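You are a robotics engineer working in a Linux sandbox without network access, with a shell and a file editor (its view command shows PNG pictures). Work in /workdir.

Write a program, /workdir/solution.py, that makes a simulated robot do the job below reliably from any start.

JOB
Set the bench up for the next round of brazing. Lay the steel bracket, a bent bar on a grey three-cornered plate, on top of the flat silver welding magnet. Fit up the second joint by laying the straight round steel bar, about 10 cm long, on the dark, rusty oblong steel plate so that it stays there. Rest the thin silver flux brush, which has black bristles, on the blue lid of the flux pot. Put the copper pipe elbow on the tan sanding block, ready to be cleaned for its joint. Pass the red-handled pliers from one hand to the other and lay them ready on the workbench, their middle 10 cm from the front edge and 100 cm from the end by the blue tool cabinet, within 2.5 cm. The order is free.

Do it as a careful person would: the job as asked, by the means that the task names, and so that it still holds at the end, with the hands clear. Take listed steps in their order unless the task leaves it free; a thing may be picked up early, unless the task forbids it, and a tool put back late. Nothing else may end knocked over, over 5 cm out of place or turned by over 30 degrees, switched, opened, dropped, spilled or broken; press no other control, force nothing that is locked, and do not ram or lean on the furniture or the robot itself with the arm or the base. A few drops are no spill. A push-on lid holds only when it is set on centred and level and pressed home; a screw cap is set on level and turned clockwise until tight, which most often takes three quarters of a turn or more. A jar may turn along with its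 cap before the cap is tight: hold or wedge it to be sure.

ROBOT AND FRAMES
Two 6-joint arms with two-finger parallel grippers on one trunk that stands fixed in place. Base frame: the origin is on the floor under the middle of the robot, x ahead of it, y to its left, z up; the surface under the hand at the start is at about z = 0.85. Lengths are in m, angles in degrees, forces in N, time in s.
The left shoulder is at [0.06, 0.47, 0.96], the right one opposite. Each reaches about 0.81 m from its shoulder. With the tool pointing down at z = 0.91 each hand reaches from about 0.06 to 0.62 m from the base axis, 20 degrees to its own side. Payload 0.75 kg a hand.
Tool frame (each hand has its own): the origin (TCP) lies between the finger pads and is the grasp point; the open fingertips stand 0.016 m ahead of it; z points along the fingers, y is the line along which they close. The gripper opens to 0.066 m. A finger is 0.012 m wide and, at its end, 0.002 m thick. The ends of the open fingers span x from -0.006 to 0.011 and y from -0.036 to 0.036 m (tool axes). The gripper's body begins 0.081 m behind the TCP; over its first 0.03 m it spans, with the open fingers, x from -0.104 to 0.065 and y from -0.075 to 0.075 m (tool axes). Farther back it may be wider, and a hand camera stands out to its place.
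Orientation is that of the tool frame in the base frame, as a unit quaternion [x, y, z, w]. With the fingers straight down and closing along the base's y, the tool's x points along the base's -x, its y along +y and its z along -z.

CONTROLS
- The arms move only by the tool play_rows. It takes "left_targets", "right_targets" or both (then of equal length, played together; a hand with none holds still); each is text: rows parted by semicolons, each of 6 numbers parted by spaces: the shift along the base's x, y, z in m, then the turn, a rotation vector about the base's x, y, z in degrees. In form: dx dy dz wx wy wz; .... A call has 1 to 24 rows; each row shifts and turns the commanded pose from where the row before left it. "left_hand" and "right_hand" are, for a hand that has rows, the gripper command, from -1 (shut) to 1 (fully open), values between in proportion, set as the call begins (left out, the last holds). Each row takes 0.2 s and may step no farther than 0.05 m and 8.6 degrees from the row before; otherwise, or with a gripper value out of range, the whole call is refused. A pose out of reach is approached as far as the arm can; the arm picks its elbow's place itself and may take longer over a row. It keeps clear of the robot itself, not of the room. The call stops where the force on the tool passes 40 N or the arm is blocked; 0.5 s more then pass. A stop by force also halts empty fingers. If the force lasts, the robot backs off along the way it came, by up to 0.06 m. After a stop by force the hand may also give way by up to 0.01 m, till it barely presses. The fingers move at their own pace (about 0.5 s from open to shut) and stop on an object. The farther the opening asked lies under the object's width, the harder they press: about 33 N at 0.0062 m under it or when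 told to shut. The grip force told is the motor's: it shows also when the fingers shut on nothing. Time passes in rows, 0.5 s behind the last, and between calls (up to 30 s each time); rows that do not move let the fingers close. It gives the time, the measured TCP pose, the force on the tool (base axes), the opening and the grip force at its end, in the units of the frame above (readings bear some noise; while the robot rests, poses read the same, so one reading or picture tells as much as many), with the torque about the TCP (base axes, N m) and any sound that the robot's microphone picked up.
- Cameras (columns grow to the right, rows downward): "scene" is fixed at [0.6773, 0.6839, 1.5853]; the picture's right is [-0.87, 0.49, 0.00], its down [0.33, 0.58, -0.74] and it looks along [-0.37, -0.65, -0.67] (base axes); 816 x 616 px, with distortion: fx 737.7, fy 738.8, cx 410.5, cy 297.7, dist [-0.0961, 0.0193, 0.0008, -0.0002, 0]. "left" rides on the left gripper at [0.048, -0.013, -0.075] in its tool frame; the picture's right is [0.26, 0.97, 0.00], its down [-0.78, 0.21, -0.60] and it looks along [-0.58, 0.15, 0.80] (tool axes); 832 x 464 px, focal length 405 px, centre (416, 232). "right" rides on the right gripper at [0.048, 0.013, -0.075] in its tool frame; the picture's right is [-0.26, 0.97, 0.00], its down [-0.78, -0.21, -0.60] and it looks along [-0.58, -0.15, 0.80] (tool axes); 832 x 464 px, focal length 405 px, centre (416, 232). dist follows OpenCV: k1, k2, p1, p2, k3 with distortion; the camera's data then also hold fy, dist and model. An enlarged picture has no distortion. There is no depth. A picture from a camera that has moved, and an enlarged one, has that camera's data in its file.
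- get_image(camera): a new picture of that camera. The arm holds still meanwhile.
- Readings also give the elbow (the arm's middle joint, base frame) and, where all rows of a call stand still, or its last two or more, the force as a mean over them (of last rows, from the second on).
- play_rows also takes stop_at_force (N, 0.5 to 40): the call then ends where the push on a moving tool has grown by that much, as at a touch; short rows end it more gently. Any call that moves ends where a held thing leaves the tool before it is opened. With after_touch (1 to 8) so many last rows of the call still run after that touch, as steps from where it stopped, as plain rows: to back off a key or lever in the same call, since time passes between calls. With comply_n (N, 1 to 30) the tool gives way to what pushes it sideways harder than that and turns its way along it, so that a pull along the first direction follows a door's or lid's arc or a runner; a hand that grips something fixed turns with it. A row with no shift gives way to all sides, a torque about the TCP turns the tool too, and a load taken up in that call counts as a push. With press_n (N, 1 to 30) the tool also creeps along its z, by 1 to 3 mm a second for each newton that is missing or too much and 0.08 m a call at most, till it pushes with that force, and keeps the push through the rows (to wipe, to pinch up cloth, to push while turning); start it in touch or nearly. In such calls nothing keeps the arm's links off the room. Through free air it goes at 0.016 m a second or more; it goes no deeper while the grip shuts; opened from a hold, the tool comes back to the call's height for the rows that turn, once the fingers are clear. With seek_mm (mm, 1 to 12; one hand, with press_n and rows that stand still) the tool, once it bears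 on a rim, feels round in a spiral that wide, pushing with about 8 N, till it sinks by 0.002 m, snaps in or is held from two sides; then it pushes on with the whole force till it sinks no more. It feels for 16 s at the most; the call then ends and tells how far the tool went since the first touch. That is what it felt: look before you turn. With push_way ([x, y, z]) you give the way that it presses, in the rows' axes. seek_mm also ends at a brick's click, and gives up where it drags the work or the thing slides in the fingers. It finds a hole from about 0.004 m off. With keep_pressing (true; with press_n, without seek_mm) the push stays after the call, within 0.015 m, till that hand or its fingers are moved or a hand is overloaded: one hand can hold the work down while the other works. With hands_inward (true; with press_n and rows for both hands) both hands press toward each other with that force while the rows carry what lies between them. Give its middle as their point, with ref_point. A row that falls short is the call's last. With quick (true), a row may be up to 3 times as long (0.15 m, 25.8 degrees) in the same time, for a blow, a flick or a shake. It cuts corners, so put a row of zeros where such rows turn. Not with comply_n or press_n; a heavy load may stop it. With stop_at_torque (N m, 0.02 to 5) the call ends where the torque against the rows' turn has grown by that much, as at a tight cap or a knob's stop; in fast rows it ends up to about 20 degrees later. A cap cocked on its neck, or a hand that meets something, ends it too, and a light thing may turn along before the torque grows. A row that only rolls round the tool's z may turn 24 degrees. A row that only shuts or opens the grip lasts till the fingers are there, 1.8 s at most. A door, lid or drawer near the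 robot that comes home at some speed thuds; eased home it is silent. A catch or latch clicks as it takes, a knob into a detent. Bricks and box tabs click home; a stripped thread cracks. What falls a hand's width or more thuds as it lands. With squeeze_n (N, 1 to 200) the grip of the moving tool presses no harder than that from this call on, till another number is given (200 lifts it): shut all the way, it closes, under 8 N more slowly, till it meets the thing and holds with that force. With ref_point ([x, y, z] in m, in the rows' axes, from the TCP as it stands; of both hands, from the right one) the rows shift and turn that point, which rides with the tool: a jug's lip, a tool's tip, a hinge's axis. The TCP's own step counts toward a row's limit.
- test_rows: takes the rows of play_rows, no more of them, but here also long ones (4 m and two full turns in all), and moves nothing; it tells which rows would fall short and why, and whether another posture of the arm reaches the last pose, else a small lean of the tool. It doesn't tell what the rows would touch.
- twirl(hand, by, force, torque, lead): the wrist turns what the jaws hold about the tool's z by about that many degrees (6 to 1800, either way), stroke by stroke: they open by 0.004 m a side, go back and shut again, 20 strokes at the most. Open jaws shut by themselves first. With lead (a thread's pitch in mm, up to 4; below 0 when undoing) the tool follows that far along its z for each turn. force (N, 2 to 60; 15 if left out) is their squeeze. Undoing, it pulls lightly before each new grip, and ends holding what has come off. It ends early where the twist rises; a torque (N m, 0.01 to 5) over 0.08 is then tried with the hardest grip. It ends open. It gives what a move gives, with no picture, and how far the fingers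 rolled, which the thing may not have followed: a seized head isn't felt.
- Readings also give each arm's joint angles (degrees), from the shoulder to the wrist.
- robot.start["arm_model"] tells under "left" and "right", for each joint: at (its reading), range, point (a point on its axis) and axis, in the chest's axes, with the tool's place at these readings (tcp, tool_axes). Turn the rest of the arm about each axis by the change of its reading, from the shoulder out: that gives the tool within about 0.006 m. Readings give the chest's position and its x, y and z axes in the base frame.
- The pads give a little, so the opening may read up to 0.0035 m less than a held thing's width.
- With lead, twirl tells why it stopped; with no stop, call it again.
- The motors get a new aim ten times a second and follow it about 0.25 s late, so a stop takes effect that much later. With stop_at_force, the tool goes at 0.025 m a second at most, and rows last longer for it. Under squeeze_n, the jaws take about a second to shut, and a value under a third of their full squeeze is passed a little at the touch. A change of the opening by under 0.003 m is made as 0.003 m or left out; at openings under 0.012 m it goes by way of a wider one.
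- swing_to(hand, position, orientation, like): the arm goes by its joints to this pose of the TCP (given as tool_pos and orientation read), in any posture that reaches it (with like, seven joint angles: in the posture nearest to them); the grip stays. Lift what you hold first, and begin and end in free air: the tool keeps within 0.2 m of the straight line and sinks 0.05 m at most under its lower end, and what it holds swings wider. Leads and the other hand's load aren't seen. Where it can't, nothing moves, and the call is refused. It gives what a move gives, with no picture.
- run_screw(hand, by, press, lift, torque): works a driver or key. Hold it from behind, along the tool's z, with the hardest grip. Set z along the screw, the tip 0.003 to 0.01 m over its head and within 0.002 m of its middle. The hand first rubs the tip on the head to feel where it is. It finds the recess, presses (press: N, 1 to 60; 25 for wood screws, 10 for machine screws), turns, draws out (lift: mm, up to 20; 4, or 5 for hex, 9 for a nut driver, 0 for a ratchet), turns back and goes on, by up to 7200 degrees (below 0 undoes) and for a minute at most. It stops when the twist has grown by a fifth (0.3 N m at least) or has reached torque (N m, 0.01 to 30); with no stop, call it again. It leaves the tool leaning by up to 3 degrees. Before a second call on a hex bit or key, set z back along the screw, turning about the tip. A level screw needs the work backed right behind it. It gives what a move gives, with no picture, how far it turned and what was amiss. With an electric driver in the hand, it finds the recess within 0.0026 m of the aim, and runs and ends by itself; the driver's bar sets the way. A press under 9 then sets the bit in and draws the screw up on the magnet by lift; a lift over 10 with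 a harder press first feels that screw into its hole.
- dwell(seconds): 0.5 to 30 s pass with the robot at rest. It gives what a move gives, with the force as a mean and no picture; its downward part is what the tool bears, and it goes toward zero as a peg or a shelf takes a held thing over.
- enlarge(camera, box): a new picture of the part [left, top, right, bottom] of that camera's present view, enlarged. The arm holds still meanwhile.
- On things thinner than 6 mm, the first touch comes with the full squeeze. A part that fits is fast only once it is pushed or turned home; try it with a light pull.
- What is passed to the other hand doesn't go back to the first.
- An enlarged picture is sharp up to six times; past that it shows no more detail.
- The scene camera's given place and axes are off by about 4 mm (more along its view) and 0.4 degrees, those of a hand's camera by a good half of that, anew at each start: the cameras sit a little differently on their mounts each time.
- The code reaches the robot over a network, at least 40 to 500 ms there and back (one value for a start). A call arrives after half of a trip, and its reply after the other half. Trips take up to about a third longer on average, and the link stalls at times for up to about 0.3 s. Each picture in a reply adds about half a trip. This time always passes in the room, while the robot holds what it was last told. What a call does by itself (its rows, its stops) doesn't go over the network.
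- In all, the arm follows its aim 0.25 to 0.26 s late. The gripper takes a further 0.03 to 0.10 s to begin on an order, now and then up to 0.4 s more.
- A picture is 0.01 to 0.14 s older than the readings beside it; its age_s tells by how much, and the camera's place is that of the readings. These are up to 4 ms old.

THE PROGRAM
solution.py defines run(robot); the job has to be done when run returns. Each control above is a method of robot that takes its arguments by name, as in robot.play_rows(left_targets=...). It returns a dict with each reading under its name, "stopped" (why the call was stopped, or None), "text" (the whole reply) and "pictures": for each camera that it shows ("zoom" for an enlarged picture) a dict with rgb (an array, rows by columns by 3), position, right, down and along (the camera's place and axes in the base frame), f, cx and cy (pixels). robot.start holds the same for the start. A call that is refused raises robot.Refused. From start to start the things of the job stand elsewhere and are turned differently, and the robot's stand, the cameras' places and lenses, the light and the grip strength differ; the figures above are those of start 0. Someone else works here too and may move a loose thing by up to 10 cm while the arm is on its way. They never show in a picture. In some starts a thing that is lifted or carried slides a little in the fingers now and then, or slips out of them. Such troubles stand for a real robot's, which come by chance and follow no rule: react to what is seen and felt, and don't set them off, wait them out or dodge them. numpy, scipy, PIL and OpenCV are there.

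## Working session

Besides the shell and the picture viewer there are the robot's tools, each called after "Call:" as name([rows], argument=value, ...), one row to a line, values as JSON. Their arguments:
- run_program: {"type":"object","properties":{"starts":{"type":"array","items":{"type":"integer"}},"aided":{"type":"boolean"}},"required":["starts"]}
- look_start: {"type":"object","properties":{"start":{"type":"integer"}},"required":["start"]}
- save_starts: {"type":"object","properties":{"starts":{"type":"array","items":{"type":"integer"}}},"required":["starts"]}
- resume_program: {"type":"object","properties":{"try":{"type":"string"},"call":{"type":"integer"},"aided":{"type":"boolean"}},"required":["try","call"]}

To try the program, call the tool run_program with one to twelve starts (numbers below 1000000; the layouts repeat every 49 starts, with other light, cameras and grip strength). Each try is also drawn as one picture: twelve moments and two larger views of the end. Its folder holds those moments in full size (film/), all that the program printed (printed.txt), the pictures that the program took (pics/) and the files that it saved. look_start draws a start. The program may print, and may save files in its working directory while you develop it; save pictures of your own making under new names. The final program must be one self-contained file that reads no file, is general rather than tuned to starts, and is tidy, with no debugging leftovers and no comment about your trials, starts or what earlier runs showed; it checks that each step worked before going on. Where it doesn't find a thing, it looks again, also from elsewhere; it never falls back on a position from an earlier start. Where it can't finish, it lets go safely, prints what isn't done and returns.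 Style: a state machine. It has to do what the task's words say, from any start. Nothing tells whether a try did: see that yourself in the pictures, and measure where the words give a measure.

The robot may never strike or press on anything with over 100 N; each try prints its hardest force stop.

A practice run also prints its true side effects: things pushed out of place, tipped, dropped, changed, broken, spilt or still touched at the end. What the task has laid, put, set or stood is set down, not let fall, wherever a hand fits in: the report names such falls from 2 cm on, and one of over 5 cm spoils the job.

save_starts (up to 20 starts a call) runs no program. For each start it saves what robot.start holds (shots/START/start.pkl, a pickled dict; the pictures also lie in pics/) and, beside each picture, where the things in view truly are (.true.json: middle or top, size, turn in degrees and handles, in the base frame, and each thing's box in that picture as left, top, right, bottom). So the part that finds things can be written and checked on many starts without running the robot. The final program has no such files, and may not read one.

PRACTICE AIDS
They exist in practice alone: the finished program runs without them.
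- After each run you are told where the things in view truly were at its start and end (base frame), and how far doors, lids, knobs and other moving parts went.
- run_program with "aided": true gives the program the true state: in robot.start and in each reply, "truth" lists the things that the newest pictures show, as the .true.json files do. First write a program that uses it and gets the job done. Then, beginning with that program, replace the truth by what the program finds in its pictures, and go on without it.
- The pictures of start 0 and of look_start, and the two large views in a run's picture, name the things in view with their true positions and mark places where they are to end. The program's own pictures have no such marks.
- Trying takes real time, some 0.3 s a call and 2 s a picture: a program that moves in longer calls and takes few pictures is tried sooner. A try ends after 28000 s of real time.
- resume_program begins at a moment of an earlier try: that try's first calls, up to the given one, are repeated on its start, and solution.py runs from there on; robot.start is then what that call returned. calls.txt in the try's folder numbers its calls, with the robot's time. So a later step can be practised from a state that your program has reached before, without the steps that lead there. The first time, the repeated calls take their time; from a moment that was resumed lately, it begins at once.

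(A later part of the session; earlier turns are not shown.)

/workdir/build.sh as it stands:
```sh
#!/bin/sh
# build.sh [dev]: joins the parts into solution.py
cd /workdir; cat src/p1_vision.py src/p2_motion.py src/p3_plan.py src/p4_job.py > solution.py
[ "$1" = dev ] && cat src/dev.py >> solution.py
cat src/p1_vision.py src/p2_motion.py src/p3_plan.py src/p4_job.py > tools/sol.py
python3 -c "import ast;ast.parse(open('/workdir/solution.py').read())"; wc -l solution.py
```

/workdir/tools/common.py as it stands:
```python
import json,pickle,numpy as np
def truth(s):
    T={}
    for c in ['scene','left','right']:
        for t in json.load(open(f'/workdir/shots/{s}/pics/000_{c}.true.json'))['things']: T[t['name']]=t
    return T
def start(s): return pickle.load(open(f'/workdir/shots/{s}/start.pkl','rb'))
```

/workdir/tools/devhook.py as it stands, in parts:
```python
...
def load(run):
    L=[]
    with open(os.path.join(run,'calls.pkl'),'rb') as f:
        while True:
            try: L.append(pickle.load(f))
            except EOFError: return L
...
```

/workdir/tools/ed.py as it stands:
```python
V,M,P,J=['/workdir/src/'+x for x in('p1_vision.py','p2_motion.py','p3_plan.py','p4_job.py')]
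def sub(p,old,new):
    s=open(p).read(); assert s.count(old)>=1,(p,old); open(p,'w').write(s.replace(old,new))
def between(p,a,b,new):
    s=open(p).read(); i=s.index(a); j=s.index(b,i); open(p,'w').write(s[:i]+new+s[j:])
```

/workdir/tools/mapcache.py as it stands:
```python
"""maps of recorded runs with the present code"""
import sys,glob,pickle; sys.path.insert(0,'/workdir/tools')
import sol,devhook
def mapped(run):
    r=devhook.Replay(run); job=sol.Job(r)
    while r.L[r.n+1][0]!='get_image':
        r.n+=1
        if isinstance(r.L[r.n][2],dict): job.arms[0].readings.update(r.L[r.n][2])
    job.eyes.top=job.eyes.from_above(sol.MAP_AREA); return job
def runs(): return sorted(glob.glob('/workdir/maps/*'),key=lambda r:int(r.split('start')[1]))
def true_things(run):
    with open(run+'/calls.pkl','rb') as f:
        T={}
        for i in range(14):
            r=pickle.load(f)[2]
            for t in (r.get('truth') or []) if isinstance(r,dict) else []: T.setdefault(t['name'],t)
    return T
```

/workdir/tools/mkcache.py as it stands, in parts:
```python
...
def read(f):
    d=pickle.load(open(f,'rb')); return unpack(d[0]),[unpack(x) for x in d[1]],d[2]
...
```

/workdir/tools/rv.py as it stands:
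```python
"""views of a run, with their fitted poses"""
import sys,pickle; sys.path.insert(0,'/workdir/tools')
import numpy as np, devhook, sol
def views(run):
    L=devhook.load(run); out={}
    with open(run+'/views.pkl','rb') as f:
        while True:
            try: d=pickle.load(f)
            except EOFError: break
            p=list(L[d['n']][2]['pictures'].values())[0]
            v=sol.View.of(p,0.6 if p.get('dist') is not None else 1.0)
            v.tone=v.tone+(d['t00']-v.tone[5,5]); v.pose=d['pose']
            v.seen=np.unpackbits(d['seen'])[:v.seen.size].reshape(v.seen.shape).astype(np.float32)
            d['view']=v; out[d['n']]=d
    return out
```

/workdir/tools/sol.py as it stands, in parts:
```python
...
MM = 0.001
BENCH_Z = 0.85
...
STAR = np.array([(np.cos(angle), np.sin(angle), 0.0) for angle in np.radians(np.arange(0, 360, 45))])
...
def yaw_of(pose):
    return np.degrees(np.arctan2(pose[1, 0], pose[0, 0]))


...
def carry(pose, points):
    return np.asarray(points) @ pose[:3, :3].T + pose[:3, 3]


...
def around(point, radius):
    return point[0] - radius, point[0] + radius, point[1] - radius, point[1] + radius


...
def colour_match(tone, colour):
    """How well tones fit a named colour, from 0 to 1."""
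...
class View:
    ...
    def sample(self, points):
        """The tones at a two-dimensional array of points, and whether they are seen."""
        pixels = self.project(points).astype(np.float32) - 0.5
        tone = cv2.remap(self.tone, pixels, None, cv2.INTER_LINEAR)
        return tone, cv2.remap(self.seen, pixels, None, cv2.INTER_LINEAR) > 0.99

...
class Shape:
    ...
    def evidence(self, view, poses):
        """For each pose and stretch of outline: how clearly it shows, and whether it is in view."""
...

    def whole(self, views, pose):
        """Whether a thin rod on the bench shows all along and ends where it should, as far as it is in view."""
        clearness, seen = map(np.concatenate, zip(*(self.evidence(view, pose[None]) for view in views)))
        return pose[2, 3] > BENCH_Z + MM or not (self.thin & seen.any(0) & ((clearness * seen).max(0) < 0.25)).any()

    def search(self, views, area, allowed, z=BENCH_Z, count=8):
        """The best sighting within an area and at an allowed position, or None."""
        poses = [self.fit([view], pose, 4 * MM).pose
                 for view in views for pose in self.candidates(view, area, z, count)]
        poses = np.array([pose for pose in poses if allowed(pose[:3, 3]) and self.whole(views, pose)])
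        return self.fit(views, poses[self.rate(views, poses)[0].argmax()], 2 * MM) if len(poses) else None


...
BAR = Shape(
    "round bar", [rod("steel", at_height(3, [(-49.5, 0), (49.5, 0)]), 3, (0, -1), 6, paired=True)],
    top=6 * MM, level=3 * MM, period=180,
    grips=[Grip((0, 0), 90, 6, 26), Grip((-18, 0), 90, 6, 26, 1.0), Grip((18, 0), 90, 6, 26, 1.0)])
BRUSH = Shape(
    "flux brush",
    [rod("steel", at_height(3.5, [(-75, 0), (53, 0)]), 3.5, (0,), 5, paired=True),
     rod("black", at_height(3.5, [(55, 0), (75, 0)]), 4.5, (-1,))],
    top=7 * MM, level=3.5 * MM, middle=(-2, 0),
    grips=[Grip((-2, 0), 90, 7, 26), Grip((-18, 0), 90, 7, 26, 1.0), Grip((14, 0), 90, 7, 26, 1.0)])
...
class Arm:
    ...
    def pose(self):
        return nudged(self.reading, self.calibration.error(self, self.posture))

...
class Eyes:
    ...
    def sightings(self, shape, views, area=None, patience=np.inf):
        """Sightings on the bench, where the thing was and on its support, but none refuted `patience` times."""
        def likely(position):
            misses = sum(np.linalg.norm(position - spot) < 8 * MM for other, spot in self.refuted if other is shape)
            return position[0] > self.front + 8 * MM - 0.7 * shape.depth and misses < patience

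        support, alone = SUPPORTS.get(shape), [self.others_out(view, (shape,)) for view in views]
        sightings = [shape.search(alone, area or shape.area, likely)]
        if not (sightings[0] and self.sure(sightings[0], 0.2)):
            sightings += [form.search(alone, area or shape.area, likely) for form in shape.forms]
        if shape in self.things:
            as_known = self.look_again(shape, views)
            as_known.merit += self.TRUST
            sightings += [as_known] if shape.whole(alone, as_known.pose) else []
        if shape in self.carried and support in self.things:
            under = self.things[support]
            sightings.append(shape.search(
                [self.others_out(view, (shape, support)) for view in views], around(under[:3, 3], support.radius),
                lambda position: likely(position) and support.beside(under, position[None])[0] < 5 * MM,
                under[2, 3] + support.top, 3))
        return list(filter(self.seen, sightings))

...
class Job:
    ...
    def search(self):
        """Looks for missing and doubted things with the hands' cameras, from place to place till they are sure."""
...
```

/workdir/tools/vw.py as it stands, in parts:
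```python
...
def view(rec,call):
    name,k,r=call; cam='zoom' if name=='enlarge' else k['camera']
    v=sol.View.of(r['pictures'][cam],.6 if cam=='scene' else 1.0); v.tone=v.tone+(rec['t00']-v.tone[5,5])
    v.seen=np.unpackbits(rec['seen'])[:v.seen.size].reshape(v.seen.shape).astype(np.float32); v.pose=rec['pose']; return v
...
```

```bash
cd /workdir; python3 - <<'E'
import sys; sys.path.insert(0,'tools')
from ed import *
between(V,'    def whole(self, views, pose):','    def search(self, views','''    def plausible(self, views, pose):
        """Whether a thin rod on the bench shows from end to end and has wood beside it, as far as it is in view."""
        if pose[2, 3] > BENCH_Z + MM or not self.thin.any():
            return True
        clearness, seen = map(np.concatenate, zip(*(self.evidence(view, pose[None]) for view in views)))
        sides = carry(pose, self.balls[:, :3] * (1, 1, 0) + 10 * MM * STAR[2::4, None])
        tones, shown = map(np.concatenate, zip(*(view.sample(sides) for view in views)))
        broken = self.thin & seen.any(0) & ((clearness * seen).max(0) < 0.25)
        return not broken.any() and colour_match(tones[shown], "wood").sum() >= 0.45 * shown.sum()

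''')
sub(V,'self.whole(views, pose)','self.plausible(views, pose)')
sub(J,'shape.whole(','shape.plausible(')
s=open('tools/rv.py').read()
s=s.replace('def views(run):\n    L=devhook.load(run); out={}','''def views(run,only=None):
    L={}; out={}
    with open(run+'/calls.pkl','rb') as f:
        for i in range(10**6):
            try: c=pickle.load(f)
            except EOFError: break
            if only is None or i in only: L[i]=c''').replace("            p=list(","            if d['n'] not in L: continue\n            p=list(")
open('tools/rv.py','w').write(s)
E
./build.sh dev; python3 - <<'E'
import sys,time; sys.path.insert(0,'/workdir/tools')
from rv import *
from sol import *
V=views('/workdir/runs/034_start101',(379,382,491,525,561,670,704,760,763))
for n,d in V.items():
    out=[]
    for f in (BAR,BRUSH):
        s=f.search([d['view']],around((0.29,0.55),0.15),lambda p:p[0]>.215)
        out.append(s and '%s: c%.2f s%.2f m%.2f (%.0f %.0f y%.0f)'%(f.name,s.clearness,s.share,s.merit,*(s.pose[:2,3]*1000),yaw_of(s.pose)))
    print(n,*out,sep=' | ')
E
ls tools | tr '\n' ' '; ls shots | wc -l
```

```text
1955 solution.py
379 | round bar: c0.55 s0.71 m0.17 (263 543 y6) | None
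382 | round bar: c0.27 s0.71 m-0.02 (388 671 y14) | None
491 | None | None
525 | round bar: c0.54 s0.29 m0.07 (338 635 y48) | flux brush: c0.68 s0.19 m0.07 (253 549 y44)
561 | round bar: c0.39 s1.00 m0.09 (255 654 y71) | None
670 | None | None
704 | round bar: c0.43 s0.50 m0.06 (335 635 y51) | flux brush: c0.55 s0.25 m0.06 (247 546 y48)
760 | round bar: c0.48 s1.00 m0.18 (322 594 y74) | None
763 | round bar: c0.41 s1.00 m0.11 (339 626 y74) | None
__pycache__ armerr.pkl armerr.py calls.py common.py cstat.py devhook.py ed.py em.py goalerr.py joints.py lag.py loads.py mapcache.py mapset.py mkcache.py montage.py moves.py pushed.py rect.py resumes.txt rv.py slides.py slips.py sol.py t41.py t_cache.py t_detect.py t_elbow.py t_force.py t_maps.py t_partner.py t_plan.py t_reach.py t_view.py t_whole.py topmap.py touches.py tq.py truemap.pkl truemap.py v0.py v1.py vw.py xl.py 49
```

```bash
cd /workdir; cat tools/t_maps.py | head -50; cat tools/t_cache.py | head -40; ls -d /workdir/*/ ; ls cache 2>/dev/null | wc -l; ls maps 2>/dev/null | wc -l; df -h /workdir | tail -1
```

```text
import sys,time; sys.path.insert(0,'/workdir/tools')
from mapcache import *
from sol import *
NAMES={'bracket':'brazed steel bracket','round bar':'round steel bar','flux brush':'flux brush','copper elbow':'copper elbow','pliers':'pliers','welding magnet':'welding magnet','steel plate':'rusty steel plate','flux pot':'flux pot lid','sanding block':'sanding block','fire brick':'fire brick','gas torch':'gas cylinder'}
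par=int(sys.argv[1])
for run in sorted(glob.glob('/workdir/maps/*'),key=lambda r:int(r.split('start')[1]))[par::2]:
    s=int(run.split('start')[1]); job=mapped(run); E=job.eyes; top=E.top
    T=true_things(run); line='%2d'%s
    for sh in SEARCH_ORDER: E.find(sh,[top],WORK_AREA if sh not in (BRICK,TORCH) else MAP_AREA)
    for sh in SEARCH_ORDER:
        t=T.get(NAMES[sh.name]); f=sh.search([E.others_out(top,())],MAP_AREA if sh in OBSTACLES else WORK_AREA)
        if sh in E.things:
            c=E.look_again(sh,[top]).clearness; d=np.linalg.norm(E.things[sh][:2,3]-t['centre'][:2]) if t else 0
            line+=' %s %2.0f%s'%(sh.name.split()[-1][:3],c*100,'!' if d>.025 else '')
        else: line+=' %s --'%sh.name.split()[-1][:3]
        line+='/%2.0f'%(f.clearness*100 if f and f.share>.3 else 0)
        if sh is TORCH and f: line+=' %s s%.1f'%(((f.pose[:2,3]-T['workbench top']['top'][:2])*1000).round(),f.share)
    if TORCH in E.things: line+=' %s'%((E.things[TORCH][:2,3]-T['workbench top']['top'][:2])*1000).round()
    print(line,flush=True)
import sys,glob,time; sys.path.insert(0,'/workdir/tools')
from mkcache import read
from sol import *
from t_plan import NAMES
for f in sorted(glob.glob('/workdir/cache/*'))[int(sys.argv[1])::2]:
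    top,views,T=read(f); E=Eyes.__new__(Eyes); E.things={}; E.lifted=set(); t0=time.time(); E.find_all([top]+views); t0=time.time()-t0; line='%-12s'%f[15:-4]; w=np.array(T['workbench top']['top'])
    for sh in SEARCH_ORDER:
        t=T.get(NAMES[sh.name])
        if sh in E.things:
            c=E.look_again(sh,[top]+views).clearness; d=np.linalg.norm(E.things[sh][:2,3]-t['centre'][:2]) if t else 0
            line+=' %s %2.0f%s'%(sh.name.split()[-1][:3],c*100,'!' if d>.025 else '')
        else: line+=' %s --'%sh.name.split()[-1][:3]
        if 0:
            g=sh.search([E.others_out(v,()) for v in [top]+views],WORK_AREA) if sh in (BAR,BRUSH) else None; line+='/%2.0f'%(g.clearness*100 if g and g.share>.3 else 0)
    print(line,'%.0fs'%t0,*[((E.things[s][:2,3]-w[:2])*1000).round() if s in E.things else '--' for s in (TORCH,BRICK)],flush=True)
/workdir/backup_src_030/
/workdir/cache/
/workdir/maps/
/workdir/pics/
/workdir/runs/
/workdir/shots/
/workdir/src/
/workdir/start0/
/workdir/tools/
/workdir/view/
33
27
/dev/vda        252G   25G   57G  31% /
```

```bash
cd /workdir; sed -i 's/E.lifted=set();/E.carried=set(); E.refuted=[]; E.front=T["workbench top"]["top"][0]-0.4;/' tools/t_cache.py; cd tools; (timeout 570 python3 t_cache.py 0 > /tmp/c0.txt 2>&1 & timeout 570 python3 t_cache.py 1 > /tmp/c1.txt 2>&1; wait); cat /tmp/c0.txt /tmp/c1.txt | cut -c1-100
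```

```text
016_start2   pot 81 blo 69 pli 76 mag 75 bri 56 pla 76 bra 66 elb 78 bru 76 bar 80 28s [  70. -404.]
016_start23  pot 83 blo 74 pli 77 mag 78 bri 64 pla 74 bra 63 elb 74 bru 81 bar 75 24s [  64. -382.]
016_start7   pot 81 blo 76 pli 78 mag 76 bri 55 pla 74 bra 61 elb 64 bru 72 bar 74 25s [  88. -408.]
017_start10  pot 82 blo 74 pli 77 mag 81 bri 69 pla 73 bra 68 elb 75 bru 68 bar 70 25s [  70. -400.]
017_start13  pot 81 blo 69 pli 73 mag 77 bri 71 pla 73 bra 68 elb 72 bru 77 bar 78 23s [  64. -406.]
017_start17  pot 84 blo 78 pli 77 mag 83 bri 63 pla 72 bra 69 elb 72 bru 77 bar 71 26s [  70. -400.]
017_start22  pot 82 blo 68 pli 73 mag 78 bri 70 pla 75 bra 66 elb 76 bru 67 bar 78 24s [  64. -400.]
018_start12  pot 82 blo 74 pli 74 mag 75 bri 64 pla 76 bra 65 elb 74 bru 69 bar 78 38s [  64. -388.]
018_start16  pot 81 blo 75 pli 77 mag 78 bri 62 pla 75 bra 67 elb 75 bru 75 bar 73 38s [  64. -394.]
018_start21  pot 81 blo 73 pli 73 mag 77 bri 56 pla 73 bra 66 elb 74 bru 68 bar 78 37s [  58. -400.]
018_start25  pot 81 blo 74 pli 77 mag 75 bri 54 pla 70 bra 70 elb 70 bru 78 bar 73 39s [  62. -404.]
018_start27  pot 82 blo 70 pli 76 mag 82 bri 74 pla 68 bra 70 elb 73 bru 73 bar 75 36s [  64. -406.]
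018_start30  pot 82 blo 76 pli 75 mag 78 bri 58 pla 78 bra 67 elb 77 bru 79 bar 76 40s [  62. -408.]
020_start33  pot 77 blo 74 pli 78 mag 75 bri 61 pla 72 bra 68 elb 69 bru 77 bar 74 35s [  70. -414.]
020_start35  pot 83 blo 73 pli 74 mag 80 bri 59 pla 73 bra 69 elb 74 bru 78 bar 76 34s [  70. -382.]
020_start37  pot 82 blo 76 pli 76 mag 79 bri 63 pla 77 bra 68 elb 76 bru 75 bar 79 33s [  76. -402.]
016_start20  pot 79 blo 67 pli 74 mag 75 bri 58 pla 73 bra 66 elb 66 bru 71 bar 73 23s [  58. -402.]
016_start5   pot 81 blo 75 pli 77 mag 77 bri 64 pla 76 bra 72 elb 77 bru 81 bar 82 21s [  76. -408.]
016_start8   pot 82 blo 76 pli 77 mag 78 bri 69 pla 73 bra 64 elb 71 bru 79 bar 70 22s [  70. -394.]
017_start11  pot 82 blo 78 pli 79 mag 77 bri 68 pla 74 bra 68 elb 77 bru 78 bar 74 29s [  82. -402.]
017_start14  pot 81 blo 77 pli 78 mag 78 bri 69 pla 78 bra 65 elb 70 bru 79 bar 79 25s [  70. -396.]
017_start18  pot 82 blo 78 pli 76 mag 81 bri 62 pla 78 bra 66 elb 75 bru 78 bar 71 24s [  74. -398.]
017_start9   pot 81 blo 76 pli 77 mag 78 bri 62 pla 79 bra 67 elb 80 bru 80 bar 78 25s [  68. -408.]
018_start15  pot 83 blo 76 pli 79 mag 78 bri 61 pla 73 bra 68 elb 70 bru 72 bar 79 37s [  76. -408.]
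018_start19  pot 83 blo 75 pli 77 mag 82 bri 65 pla 76 bra 69 elb 74 bru 75 bar 76 38s [  76. -400.]
018_start24  pot 80 blo 74 pli 76 mag 77 bri 65 pla 78 bra 63 elb 71 bru 71 bar 76 36s [  70. -418.]
018_start26  pot 81 blo 75 pli 76 mag 78 bri 69 pla 78 bra 66 elb 77 bru 74 bar 73 36s [  64. -408.]
018_start28  pot 80 blo 72 pli 76 mag 74 bri 67 pla 76 bra 64 elb 64 bru 74 bar 74 40s [  62. -402.]
018_start32  pot 81 blo 76 pli 77 mag 76 bri 69 pla 76 bra 64 elb 67 bru 78 bar 75 38s [  70. -394.]
020_start34  pot 79 blo 75 pli 78 mag 74 bri 68 pla 76 bra 64 elb 70 bru 75 bar 67 39s [  70. -398.]
020_start36  pot 80 blo 73 pli 77 mag 77 bri 63 pla 75 bra 65 elb 69 bru 72 bar 73 38s [  70. -396.]
020_start38  pot 83 blo 73 pli 75 mag 78 bri 63 pla 70 bra 65 elb 73 bru 77 bar 75 35s [  64. -388.]
```

Call:
run_program(starts=[109,110,111,112,113,114,116,118,119,120], aided=true)

```text
start 109: the program ran to its end; ended at 444 s after 260 calls; force stops 0; side effects: none; picture: runs/036_start109/film.png
truly, at the start (base frame, m): brazed steel bracket middle [0.344, -0.135, 0.855], turned 5.0 degrees; welding magnet top top [0.502, -0.16, 0.871], turned -120.0 degrees; round steel bar middle [0.317, 0.237, 0.853], turned -45.0 degrees; rusty steel plate middle [0.439, 0.228, 0.851], turned 104.0 degrees; flux brush middle [0.235, 0.011, 0.854], turned 88.0 degrees; flux pot lid middle [0.442, 0.0, 0.893], turned -90.0 degrees; copper elbow middle [0.592, 0.143, 0.862], turned 82.0 degrees; sanding block middle [0.543, 0.013, 0.865], turned 119.0 degrees; pliers middle [0.331, -0.283, 0.858], turned 0.0 degrees; workbench top top [0.6, -0.1, 0.85], turned -90.0 degrees; flux pot middle [0.442, 0.0, 0.873], turned -90.0 degrees; welding magnet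 middle [0.506, -0.163, 0.861], turned -90.0 degrees; steel strip middle [0.679, 0.19, 0.915], turned -96.0 degrees; short bar offcut middle [0.657, 0.065, 0.853], turned -28.0 degrees; steel strip middle [0.677, 0.285, 0.915], turned -85.0 degrees; fire brick middle [0.702, 0.24, 0.882], turned -86.0 degrees
truly, at the end (base frame, m): brazed steel bracket middle [0.5, -0.161, 0.876], turned -86.0 degrees; welding magnet top top [0.502, -0.16, 0.871], turned -120.0 degrees; round steel bar middle [0.437, 0.228, 0.856], turned -46.0 degrees; rusty steel plate middle [0.439, 0.228, 0.851], turned 104.0 degrees; flux brush middle [0.442, 0.007, 0.903], turned 103.0 degrees; flux pot lid middle [0.443, -0.002, 0.893], turned -90.0 degrees; copper elbow middle [0.544, 0.01, 0.893], turned 45.0 degrees; sanding block middle [0.544, 0.012, 0.865], turned 119.0 degrees; pliers middle [0.303, -0.207, 0.858], turned -49.0 degrees; workbench top top [0.6, -0.1, 0.85], turned -90.0 degrees; welding magnet middle [0.506, -0.163, 0.861], turned -90.0 degrees
The bench is set up.
goal [ 0.307 -0.208  0.85 ] calls 260

start 110: the program ran to its end; ended at 572 s after 328 calls; force stops 0; side effects: none; picture: runs/036_start110/film.png
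truly, at the start (base frame, m): brazed steel bracket middle [0.389, -0.281, 0.855], turned 143.0 degrees; welding magnet top top [0.557, -0.21, 0.871], turned -120.0 degrees; round steel bar middle [0.365, 0.088, 0.853], turned -167.0 degrees; rusty steel plate middle [0.464, 0.153, 0.851], turned 11.0 degrees; flux brush middle [0.39, -0.027, 0.854], turned -114.0 degrees; flux pot lid middle [0.497, -0.05, 0.893], turned -90.0 degrees; copper elbow middle [0.645, 0.138, 0.862], turned -69.0 degrees; sanding block middle [0.627, -0.05, 0.865], turned 0.0 degrees; pliers middle [0.653, -0.339, 0.858], turned 0.0 degrees; workbench top top [0.6, -0.15, 0.85], turned -90.0 degrees; flux pot middle [0.497, -0.05, 0.873], turned -90.0 degrees; welding magnet middle [0.561, -0.213, 0.861], turned -90.0 degrees
truly, at the end (base frame, m): brazed steel bracket middle [0.554, -0.203, 0.876], turned 145.0 degrees; welding magnet top top [0.557, -0.21, 0.871], turned -120.0 degrees; round steel bar middle [0.463, 0.153, 0.856], turned -139.0 degrees; rusty steel plate middle [0.464, 0.153, 0.851], turned 11.0 degrees; flux brush middle [0.494, -0.052, 0.903], turned -120.0 degrees; flux pot lid middle [0.498, -0.049, 0.893], turned -90.0 degrees; copper elbow middle [0.628, -0.058, 0.892], turned 150.0 degrees; sanding block middle [0.628, -0.05, 0.865], turned 0.0 degrees; pliers middle [0.298, -0.257, 0.858], turned -61.0 degrees; workbench top top [0.6, -0.15, 0.85], turned -90.0 degrees
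truly, parts that move: gas knob turns from 0 (shut) to 180 (open) degrees: 0 at the start, 0 to 0 on the way, 0 at the end
The bench is set up.
goal [ 0.298  -0.2616  0.85  ] calls 328

start 111: the program ran to its end; ended at 520 s after 279 calls; force stops 0; side effects: none; picture: runs/036_start111/film.png
truly, at the start (base frame, m): brazed steel bracket middle [0.403, -0.166, 0.855], turned -69.0 degrees; welding magnet top top [0.617, -0.06, 0.871], turned -120.0 degrees; round steel bar middle [0.499, 0.16, 0.853], turned -173.0 degrees; rusty steel plate middle [0.551, 0.338, 0.851], turned 64.0 degrees; flux brush middle [0.346, 0.082, 0.854], turned 160.0 degrees; flux pot lid middle [0.557, 0.1, 0.893], turned -90.0 degrees; copper elbow middle [0.691, 0.194, 0.862], turned -46.0 degrees; sanding block middle [0.687, 0.1, 0.865], turned 0.0 degrees; pliers middle [0.691, -0.195, 0.858], turned 0.0 degrees; workbench top top [0.6, 0.0, 0.85], turned -90.0 degrees; flux pot middle [0.557, 0.1, 0.873], turned -90.0 degrees; welding magnet middle [0.621, -0.063, 0.861], turned -90.0 degrees
truly, at the end (base frame, m): brazed steel bracket middle [0.596, -0.063, 0.876], turned -125.0 degrees; welding magnet top top [0.617, -0.06, 0.871], turned -120.0 degrees; round steel bar middle [0.553, 0.34, 0.856], turned -156.0 degrees; rusty steel plate middle [0.551, 0.338, 0.851], turned 64.0 degrees; flux brush middle [0.553, 0.101, 0.903], turned 139.0 degrees; flux pot lid middle [0.558, 0.099, 0.893], turned -90.0 degrees; copper elbow middle [0.69, 0.099, 0.892], turned -48.0 degrees; sanding block middle [0.688, 0.1, 0.865], turned 0.0 degrees; pliers middle [0.305, -0.103, 0.858], turned 70.0 degrees; workbench top top [0.6, 0.0, 0.85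], turned -90.0 degrees
truly, parts that move: gas knob turns from 0 (shut) to 180 (open) degrees: 0 at the start, 0 to 0 on the way, 0 at the end
The bench is set up.
goal [ 0.31   -0.0956  0.85  ] calls 279

start 112: the program ran to its end; ended at 466 s after 244 calls; force stops 0; side effects: none; picture: runs/036_start112/film.png
truly, at the start (base frame, m): brazed steel bracket middle [0.264, -0.192, 0.855], turned -55.0 degrees; welding magnet top top [0.44, -0.203, 0.871], turned -120.0 degrees; round steel bar middle [0.237, 0.165, 0.853], turned 31.0 degrees; rusty steel plate middle [0.362, 0.158, 0.851], turned -151.0 degrees; flux brush middle [0.257, -0.047, 0.854], turned 10.0 degrees; flux pot lid middle [0.38, -0.043, 0.893], turned -90.0 degrees; copper elbow middle [0.489, 0.158, 0.862], turned 127.0 degrees; sanding block middle [0.492, -0.012, 0.865], turned -109.0 degrees; pliers middle [0.363, -0.469, 0.858], turned 0.0 degrees; workbench top top [0.6, -0.1, 0.85], turned -90.0 degrees; welding magnet middle [0.444, -0.206, 0.861], turned -90.0 degrees; flux pot middle [0.38, -0.043, 0.873], turned -90.0 degrees; steel strip middle [0.617, 0.147, 0.915], turned -96.0 degrees; short bar offcut middle [0.595, 0.022, 0.853], turned -28.0 degrees; steel strip middle [0.615, 0.242, 0.915], turned -85.0 degrees; fire brick middle [0.64, 0.197, 0.882], turned -86.0 degrees
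truly, at the end (base frame, m): brazed steel bracket middle [0.449, -0.207, 0.876], turned 15.0 degrees; welding magnet top top [0.44, -0.203, 0.871], turned -120.0 degrees; round steel bar middle [0.363, 0.155, 0.856], turned 59.0 degrees; rusty steel plate middle [0.362, 0.158, 0.851], turned -151.0 degrees; flux brush middle [0.382, -0.039, 0.903], turned 31.0 degrees; flux pot lid middle [0.38, -0.043, 0.893], turned -90.0 degrees; copper elbow middle [0.49, -0.013, 0.892], turned 45.0 degrees; sanding block middle [0.493, -0.013, 0.865], turned -109.0 degrees; pliers middle [0.297, -0.209, 0.858], turned -51.0 degrees; workbench top top [0.6, -0.1, 0.85], turned -90.0 degrees; welding magnet middle [0.444, -0.206, 0.861], turned -90.0 degrees; flux pot middle [0.38, -0.043, 0.873], turned -90.0 degrees
truly, parts that move: gas knob turns from 0 (shut) to 180 (open) degrees: 0 at the start, 0 to 0 on the way, 0 at the end
The bench is set up.
goal [ 0.29   -0.2011  0.85  ] calls 244

start 113: the program ran to its end; ended at 374 s after 247 calls; force stops 0; side effects: none; picture: runs/036_start113/film.png
truly, at the start (base frame, m): brazed steel bracket middle [0.373, -0.196, 0.855], turned 140.0 degrees; welding magnet top top [0.536, -0.16, 0.871], turned -120.0 degrees; round steel bar middle [0.384, 0.216, 0.853], turned -71.0 degrees; rusty steel plate middle [0.482, 0.251, 0.851], turned -4.0 degrees; flux brush middle [0.274, -0.04, 0.854], turned -164.0 degrees; flux pot lid middle [0.476, 0.0, 0.893], turned -90.0 degrees; copper elbow middle [0.506, 0.174, 0.862], turned 138.0 degrees; sanding block middle [0.553, 0.027, 0.865], turned 91.0 degrees; pliers middle [0.361, -0.313, 0.858], turned 0.0 degrees; workbench top top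 [0.6, -0.1, 0.85], turned -90.0 degrees; welding magnet middle [0.54, -0.163, 0.861], turned -90.0 degrees; flux pot middle [0.476, 0.0, 0.873], turned -90.0 degrees; gas cylinder middle [0.67, -0.5, 0.988], turned 18.0 degrees
truly, at the end (base frame, m): brazed steel bracket middle [0.532, -0.156, 0.876], turned 145.0 degrees; welding magnet top top [0.536, -0.16, 0.871], turned -120.0 degrees; round steel bar middle [0.481, 0.251, 0.856], turned -35.0 degrees; rusty steel plate middle [0.482, 0.251, 0.851], turned -4.0 degrees; flux brush middle [0.476, -0.007, 0.903], turned -114.0 degrees; flux pot lid middle [0.477, 0.002, 0.893], turned -90.0 degrees; copper elbow middle [0.556, 0.022, 0.892], turned 38.0 degrees; sanding block middle [0.553, 0.027, 0.865], turned 91.0 degrees; pliers middle [0.294, -0.208, 0.858], turned -52.0 degrees; workbench top top [0.6, -0.1, 0.85], turned -90.0 degrees
The bench is set up.
goal [ 0.3    -0.2035  0.85  ] calls 247

start 114: the program ran to its end; ended at 470 s after 244 calls; force stops 0; side effects: none; picture: runs/036_start114/film.png
truly, at the start (base frame, m): brazed steel bracket middle [0.298, -0.311, 0.855], turned -83.0 degrees; welding magnet top top [0.44, -0.258, 0.871], turned -120.0 degrees; round steel bar middle [0.278, 0.131, 0.853], turned -110.0 degrees; rusty steel plate middle [0.399, 0.021, 0.851], turned 126.0 degrees; flux brush middle [0.287, -0.032, 0.854], turned -94.0 degrees; flux pot lid middle [0.38, -0.098, 0.893], turned -90.0 degrees; copper elbow middle [0.48, 0.147, 0.862], turned 170.0 degrees; sanding block middle [0.509, -0.034, 0.865], turned -98.0 degrees; pliers middle [0.442, -0.417, 0.858], turned 0.0 degrees; workbench top top [0.6, -0.15, 0.85],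 turned -90.0 degrees; welding magnet middle [0.444, -0.261, 0.861], turned -90.0 degrees; flux pot middle [0.38, -0.098, 0.873], turned -90.0 degrees; steel strip middle [0.617, 0.092, 0.915], turned -96.0 degrees; steel strip middle [0.615, 0.187, 0.915], turned -85.0 degrees; short bar offcut middle [0.595, -0.033, 0.853], turned -28.0 degrees; fire brick middle [0.64, 0.142, 0.882], turned -86.0 degrees
truly, at the end (base frame, m): brazed steel bracket middle [0.446, -0.258, 0.876], turned 14.0 degrees; welding magnet top top [0.44, -0.258, 0.871], turned -120.0 degrees; round steel bar middle [0.4, 0.019, 0.856], turned -95.0 degrees; rusty steel plate middle [0.399, 0.021, 0.851], turned 126.0 degrees; flux brush middle [0.385, -0.102, 0.903], turned -73.0 degrees; flux pot lid middle [0.38, -0.097, 0.893], turned -90.0 degrees; copper elbow middle [0.51, -0.036, 0.893], turned 154.0 degrees; sanding block middle [0.509, -0.035, 0.865], turned -98.0 degrees; pliers middle [0.299, -0.248, 0.858], turned -60.0 degrees; workbench top top [0.6, -0.15, 0.85], turned -90.0 degrees; flux pot middle [0.38, -0.097, 0.873], turned -90.0 degrees; welding magnet middle [0.444, -0.261, 0.861], turned -90.0 degrees
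truly, parts that move: gas knob turns from 0 (shut) to 180 (open) degrees: 0 at the start, 0 to 0 on the way, 0 at the end
The bench is set up.
goal [ 0.3    -0.2452  0.85  ] calls 244

start 116: the program ran to its end; ended at 481 s after 281 calls; force stops 0; side effects: none; picture: runs/036_start116/film.png
truly, at the start (base frame, m): brazed steel bracket middle [0.306, -0.15, 0.855], turned -70.0 degrees; welding magnet top top [0.45, -0.11, 0.871], turned -120.0 degrees; round steel bar middle [0.33, 0.328, 0.853], turned 122.0 degrees; rusty steel plate middle [0.406, 0.177, 0.851], turned -41.0 degrees; flux brush middle [0.281, 0.053, 0.854], turned -74.0 degrees; flux pot lid middle [0.39, 0.05, 0.893], turned -90.0 degrees; copper elbow middle [0.537, 0.208, 0.862], turned 174.0 degrees; sanding block middle [0.501, 0.031, 0.865], turned 15.0 degrees; pliers middle [0.517, -0.361, 0.858], turned 0.0 degrees; workbench top top [0.65, -0.05, 0.85], turned -90.0 degrees; welding magnet middle [0.454, -0.113, 0.861], turned -90.0 degrees; flux pot middle [0.39, 0.05, 0.873], turned -90.0 degrees; steel strip middle [0.627, 0.24, 0.915], turned -96.0 degrees; short bar offcut middle [0.605, 0.115, 0.853], turned -28.0 degrees; steel strip middle [0.625, 0.335, 0.915], turned -85.0 degrees; fire brick middle [0.65, 0.29, 0.882], turned -86.0 degrees
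truly, at the end (base frame, m): brazed steel bracket middle [0.451, -0.114, 0.876], turned -65.0 degrees; welding magnet top top [0.45, -0.11, 0.871], turned -120.0 degrees; round steel bar middle [0.404, 0.175, 0.856], turned 109.0 degrees; rusty steel plate middle [0.406, 0.177, 0.851], turned -41.0 degrees; flux brush middle [0.393, 0.05, 0.903], turned -74.0 degrees; flux pot lid middle [0.391, 0.049, 0.893], turned -90.0 degrees; copper elbow middle [0.509, 0.027, 0.892], turned 142.0 degrees; sanding block middle [0.502, 0.03, 0.865], turned 15.0 degrees; pliers middle [0.352, -0.15, 0.858], turned -60.0 degrees; workbench top top [0.65, -0.05, 0.85], turned -90.0 degrees; flux pot middle [0.391, 0.049, 0.873], turned -90.0 degrees; welding magnet middle [0.454, -0.113, 0.861], turned -90.0 degrees
The bench is set up.
goal [ 0.361  -0.1524  0.85  ] calls 281

start 118: the program ran to its end; ended at 768 s after 368 calls; force stops 0; side effects: none; picture: runs/036_start118/film.png
truly, at the start (base frame, m): brazed steel bracket middle [0.255, -0.232, 0.855], turned 166.0 degrees; welding magnet top top [0.44, -0.224, 0.871], turned -120.0 degrees; round steel bar middle [0.26, 0.161, 0.853], turned 128.0 degrees; rusty steel plate middle [0.352, 0.125, 0.851], turned 92.0 degrees; flux brush middle [0.305, -0.071, 0.854], turned -86.0 degrees; flux pot lid middle [0.38, -0.064, 0.893], turned -90.0 degrees; copper elbow middle [0.482, 0.134, 0.862], turned -40.0 degrees; sanding block middle [0.551, -0.102, 0.865], turned -11.0 degrees; pliers middle [0.521, -0.454, 0.858], turned 0.0 degrees; workbench top top [0.6, -0.1, 0.85], turned -90.0 degrees; flux pot middle [0.38, -0.064, 0.873], turned -90.0 degrees; welding magnet middle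 [0.444, -0.227, 0.861], turned -90.0 degrees; steel strip middle [0.617, 0.126, 0.915], turned -96.0 degrees; short bar offcut middle [0.595, 0.001, 0.853], turned -28.0 degrees; steel strip middle [0.615, 0.221, 0.915], turned -85.0 degrees; fire brick middle [0.64, 0.176, 0.882], turned -86.0 degrees
truly, at the end (base frame, m): brazed steel bracket middle [0.434, -0.218, 0.876], turned 134.0 degrees; welding magnet top top [0.44, -0.224, 0.871], turned -120.0 degrees; round steel bar middle [0.355, 0.13, 0.856], turned 122.0 degrees; rusty steel plate middle [0.352, 0.125, 0.851], turned 92.0 degrees; flux brush middle [0.383, -0.067, 0.903], turned -87.0 degrees; flux pot lid middle [0.38, -0.064, 0.893], turned -90.0 degrees; copper elbow middle [0.561, -0.101, 0.893], turned 7.0 degrees; sanding block middle [0.553, -0.101, 0.865], turned -11.0 degrees; pliers middle [0.302, -0.199, 0.858], turned -50.0 degrees; workbench top top [0.6, -0.1, 0.85], turned -90.0 degrees; welding magnet middle [0.444, -0.227, 0.861], turned -90.0 degrees; flux pot middle [0.38, -0.064, 0.873], turned -90.0 degrees
truly, parts that move: gas knob turns from 0 (shut) to 180 (open) degrees: 0 at the start, 0 to 0 on the way, 0 at the end; vice jaw slides from 0 (shut) to 80 (open) mm: 0 at the start, 0 to 0 on the way, 0 at the end
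pick: the flux brush is not where it was
deliver: the right arm stopped: stopped in row 15 (right hand): the held thing left the tool; the commanded pose is now the measured one
The bench is set up.
goal [ 0.296  -0.1965  0.85  ] calls 368

start 119: the program ran to its end; ended at 467 s after 269 calls; force stops 0; side effects: none; picture: runs/036_start119/film.png
truly, at the start (base frame, m): brazed steel bracket middle [0.287, -0.161, 0.855], turned -78.0 degrees; welding magnet top top [0.538, -0.06, 0.871], turned -120.0 degrees; round steel bar middle [0.395, 0.213, 0.853], turned -21.0 degrees; rusty steel plate middle [0.458, 0.325, 0.851], turned -42.0 degrees; flux brush middle [0.255, 0.029, 0.854], turned -157.0 degrees; flux pot lid middle [0.478, 0.1, 0.893], turned -90.0 degrees; copper elbow middle [0.618, 0.315, 0.862], turned -48.0 degrees; sanding block middle [0.608, 0.1, 0.865], turned 0.0 degrees; pliers middle [0.59, -0.223, 0.858], turned 0.0 degrees; workbench top top [0.6, 0.0, 0.85], turned -90.0 degrees; welding magnet middle [0.542, -0.063, 0.861], turned -90.0 degrees; flux pot middle [0.478, 0.1, 0.873], turned -90.0 degrees; steel strip middle [0.715, 0.29, 0.915], turned -96.0 degrees; short bar offcut middle [0.693, 0.165, 0.853], turned -28.0 degrees; steel strip middle [0.713, 0.385, 0.915], turned -85.0 degrees; gas knob middle [0.658, -0.363, 1.18], turned to 0.0 degrees (shut 0.0, open 180.0)
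truly, at the end (base frame, m): brazed steel bracket middle [0.524, -0.065, 0.876], turned -105.0 degrees; welding magnet top top [0.538, -0.06, 0.871], turned -120.0 degrees; round steel bar middle [0.457, 0.326, 0.856], turned -12.0 degrees; rusty steel plate middle [0.458, 0.325, 0.851], turned -42.0 degrees; flux brush middle [0.477, 0.102, 0.903], turned 143.0 degrees; flux pot lid middle [0.479, 0.099, 0.893], turned -90.0 degrees; copper elbow middle [0.611, 0.101, 0.892], turned -51.0 degrees; sanding block middle [0.61, 0.099, 0.865], turned 0.0 degrees; pliers middle [0.304, -0.106, 0.858], turned 72.0 degrees; workbench top top [0.6, 0.0, 0.85], turned -90.0 degrees; flux pot middle [0.479, 0.099, 0.873], turned -90.0 degrees
truly, parts that move: gas knob turns from 0 (shut) to 180 (open) degrees: 0 at the start, 0 to 0 on the way, 0 at the end
pick: the bracket is not where it was
The bench is set up.
goal [ 0.292  -0.1261  0.85  ] calls 269

start 120: the program ran to its end; ended at 643 s after 308 calls; force stops 0; side effects: none; picture: runs/036_start120/film.png
truly, at the start (base frame, m): brazed steel bracket middle [0.352, -0.152, 0.855], turned -117.0 degrees; welding magnet top top [0.589, -0.06, 0.871], turned -120.0 degrees; round steel bar middle [0.408, 0.228, 0.853], turned -95.0 degrees; rusty steel plate middle [0.529, 0.377, 0.851], turned -57.0 degrees; flux brush middle [0.293, 0.088, 0.854], turned -143.0 degrees; flux pot lid middle [0.529, 0.1, 0.893], turned -90.0 degrees; copper elbow middle [0.483, 0.194, 0.862], turned 8.0 degrees; sanding block middle [0.659, 0.1, 0.865], turned 0.0 degrees; pliers middle [0.632, -0.25, 0.858], turned 0.0 degrees; workbench top top [0.6, 0.0, 0.85], turned -90.0 degrees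; flux pot middle [0.529, 0.1, 0.873], turned -90.0 degrees; welding magnet middle [0.593, -0.063, 0.861], turned -90.0 degrees
truly, at the end (base frame, m): brazed steel bracket middle [0.576, -0.061, 0.876], turned -126.0 degrees; welding magnet top top [0.589, -0.06, 0.871], turned -120.0 degrees; round steel bar middle [0.53, 0.375, 0.856], turned -97.0 degrees; rusty steel plate middle [0.529, 0.377, 0.851], turned -57.0 degrees; flux brush middle [0.53, 0.098, 0.903], turned 144.0 degrees; flux pot lid middle [0.531, 0.098, 0.893], turned -90.0 degrees; copper elbow middle [0.66, 0.094, 0.893], turned -40.0 degrees; sanding block middle [0.659, 0.1, 0.865], turned 0.0 degrees; pliers middle [0.304, -0.103, 0.858], turned 81.0 degrees; workbench top top [0.6, 0.0, 0.85], turned -90.0 degrees
truly, parts that move: gas knob turns from 0 (shut) to 180 (open) degrees: 0 at the start, 0 to 0 on the way, 0 at the end; igniter button slides from 0 (shut) to 6 (open) mm: -0 at the start, -0 to -0 on the way, -0 at the end
pick: the round bar is not where it was
The bench is set up.
goal [ 0.303 -0.099  0.85 ] calls 308
```

```bash
cd /workdir; ls -ld --time-style=full-iso runs/03[1-6]_* | awk '{print $7,$9}' | cut -c1-8,19-; python3 tools/goalerr.py 36 2>&1 | tail -12; for s in 118 119 120; do echo $s; grep -v "reg doubt\|learn\|again\|feel\|== \(choose\|survey\|inspect\|set_down\|deliver\|approach\|pick\)\|  search\|edge\|touch\|follow.*moved [0-9]\.[0-9] " runs/036_start$s/log.txt | cut -c1-110 | head -24; done
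```

```text
20:20:40 runs/031_start101
20:14:52 runs/031_start99
20:28:42 runs/032_start101
20:30:26 runs/033_start99
21:21:06 runs/034_start101
21:31:17 runs/035_start99
21:58:49 runs/036_start109
22:03:17 runs/036_start110
22:03:32 runs/036_start111
21:58:17 runs/036_start112
21:58:28 runs/036_start113
22:00:05 runs/036_start114
21:59:47 runs/036_start116
22:06:14 runs/036_start118
22:00:23 runs/036_start119
22:05:24 runs/036_start120
end, map y, place y, total y | front, place x, total x 10
[ -0.7  -1.7  -1.6  -4.    0.7   0.1   0.8 -75.  -16.1]
[ 2.   1.9  1.8  3.8  3.   2.3  3.4 55.9 59.3]
[  4.    5.8   5.    9.    5.6   4.9   6.  150.   80.5]
[ 2.2  5.   5.8  7.2  7.3  7.6  9.5 10. ]
-150.0 2 [   1.5   -0.6   -3.4   -2.5   -1.4   -0.1   -1.5 -150.   -60.7]
-100.0 4 [  -1.    -2.9   -1.8   -5.7   -0.9   -0.1   -1.  -100.   -50.6]
-50.0 1 [  0.   -0.2   0.2   0.   -1.5   3.5   2.  -50.  -59.8]
0.0 3 [-2.  -1.4 -0.6 -4.   4.8 -0.5  4.3  0.  74.3]
yaw>0 3 [-2.  -1.4 -0.6 -4.   4.8 -0.5  4.3  0.  74.3]
yaw<0 7 [  -0.1   -1.9   -2.    -4.    -1.1    0.4   -0.7 -107.1  -54.8]
118
0| == map_bench t=0 cpu=0
22| front 0.19599999999999998
22| plan bracket 4.6 r g0 t12 l0 o24 > None (432.8 -217.7 21.0 y130)
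36|  grip r 0 -> 5.3 30.4
58| plan round bar 0.1 l g0 t0 l0 o26 > None (348.9 127.9 3.0 y122)
71|  grip l 0 -> 4.8 30.1
94| plan copper elbow 10.0 l g0 t0 l0 o44 > None (276.0 50.0 0.0 y135)
94| == measure_bench t=202 cpu=116
108| goal [ 0.296      -0.19648316  0.85      ] scene err [ 0.2 -0.4  0.   0.5 -0.2  1.1]
108| plan copper elbow 9.9 l g0 t0 l0 o44 > None (276.0 50.0 0.0 y135)
108| plan pliers 12.5 r g0 t12 l0 o66 > None (276.0 -250.0 0.0 y90)
108| plan flux brush 2.6 l g1 t34 l0 o26 > None (375.3 -64.2 49.0 y-87)
115| !! MISHAP the flux brush is not where it was
115| == recover t=304 cpu=175
126| plan copper elbow 5.8 l g1 t12 l0 o44 > None (316.0 -0.0 0.0 y0)
141|  grip l 0 -> 23.1 29.6
165| plan copper elbow 1.9 r g1 t24 l0 o44 > None (547.1 -98.5 30.0 y-2)
181|  grip r 0 -> 23.5 29.8
203|  follow copper elbow moved 12.5 (556.5 -101.9 30.0 y2)
204| plan pliers 8.3 r g0 t12 l0 o66 > None (276.0 -250.0 0.0 y-90)
204| plan flux brush 0.0 r g0 t0 l0 o26 > None (375.3 -64.2 49.0 y-87)
221|  grip r 0 -> 5.7 30.7
244| plan pliers 8.3 r g0 t12 l0 o66 > None (276.0 -250.0 0.0 y-90)
259|  grip r 0 -> 50.2 30.3
119
0| == map_bench t=0 cpu=0
21| front 0.19199999999999998
21| plan bracket 5.4 r g0 t34 l0 o24 > None (514.1 -85.6 21.0 y-109)
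28| !! MISHAP the bracket is not where it was
28| == recover t=88 cpu=68
42| plan bracket 5.3 r g0 t34 l0 o24 > None (514.1 -85.6 21.0 y-109)
56|  grip r 0 -> 5.2 32.9
80|  follow bracket moved 12.3 (519.8 -85.5 21.0 y-105)
82| plan round bar 0.1 l g0 t0 l0 o26 > None (451.6 309.4 3.0 y168)
94|  grip l 0 -> 5.0 33.1
117| plan copper elbow 1.5 l g1 t34 l0 o44 > None (603.4 87.1 30.0 y-50)
134|  grip l 0 -> 23.0 33.0
159| == measure_bench t=270 cpu=95
177| goal [ 0.292      -0.12611126  0.85      ] scene err [ 0.4  1.6 -0.5  1.  -0.2  0.1]
177| plan pliers 6.1 r g2 t34 l0 o66 > l g3 t-34 l0 o66 (288.2 -124.7 0.0 y70)
195|  grip r 0 -> 54.5 33.3
196| == hand_over t=356 cpu=130
206|  inhand pliers c0.67 s0.86 -2.6 0.0 -1.3 / -0.0 1.4 0.0
209|  grip l 0 -> 48.4 33.0
233| plan flux brush 0.7 l g0 t12 l0 o26 > None (470.4 83.7 49.0 y142)
249|  grip l 0 -> 5.8 33.1
269| == finish t=464 cpu=144
120
0| == map_bench t=0 cpu=0
22| front 0.20299999999999999
22| plan bracket 9.3 r g0 t12 l0 o24 > None (443.0 -100.0 0.0 y-90)
22| plan round bar 0.0 l g0 t0 l0 o26 > None (528.8 376.6 3.0 y83)
29| !! MISHAP the round bar is not where it was
29| == recover t=87 cpu=86
43| plan bracket 9.4 r g0 t12 l0 o24 > None (443.0 -150.0 0.0 y-90)
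43| plan round bar 0.0 l g0 t0 l0 o26 > None (528.8 376.6 3.0 y83)
58|  grip l 0 -> 5.0 25.4
82| plan bracket 9.4 r g0 t12 l0 o24 > None (443.0 -150.0 0.0 y-90)
82| plan copper elbow 3.6 l g1 t42 l0 o44 > None (658.6 104.4 30.0 y-40)
98|  grip l 0 -> 23.4 24.7
122|  follow copper elbow moved 12.0 (657.1 95.4 30.0 y-43)
124| plan bracket 9.4 r g0 t12 l0 o24 > None (443.0 -150.0 0.0 y-90)
124| == measure_bench t=266 cpu=173
141| goal [ 0.303      -0.09903892  0.85      ] scene err [ 1.  -0.5  0.9 -0.3 -0.2 -0.6]
141| plan bracket 9.4 r g0 t12 l0 o24 > None (443.0 -150.0 0.0 y-90)
141| plan pliers 18.1 r g1 t12 l0 o66 > None (403.0 -250.0 0.0 y45)
141| plan flux brush 1.3 l g0 t24 l0 o26 > None (527.8 103.2 49.0 y144)
156|  grip l 0 -> 5.9 25.0
180| plan bracket 9.3 r g0 t12 l0 o24 > None (283.0 50.0 0.0 y-135)
180| plan pliers 18.0 r g1 t12 l0 o66 > None (403.0 -250.0 0.0 y45)
195|  grip r 0 -> 5.6 24.8
216| plan bracket 6.5 r g0 t34 l0 o24 > None (569.1 -58.5 21.0 y-130)
```

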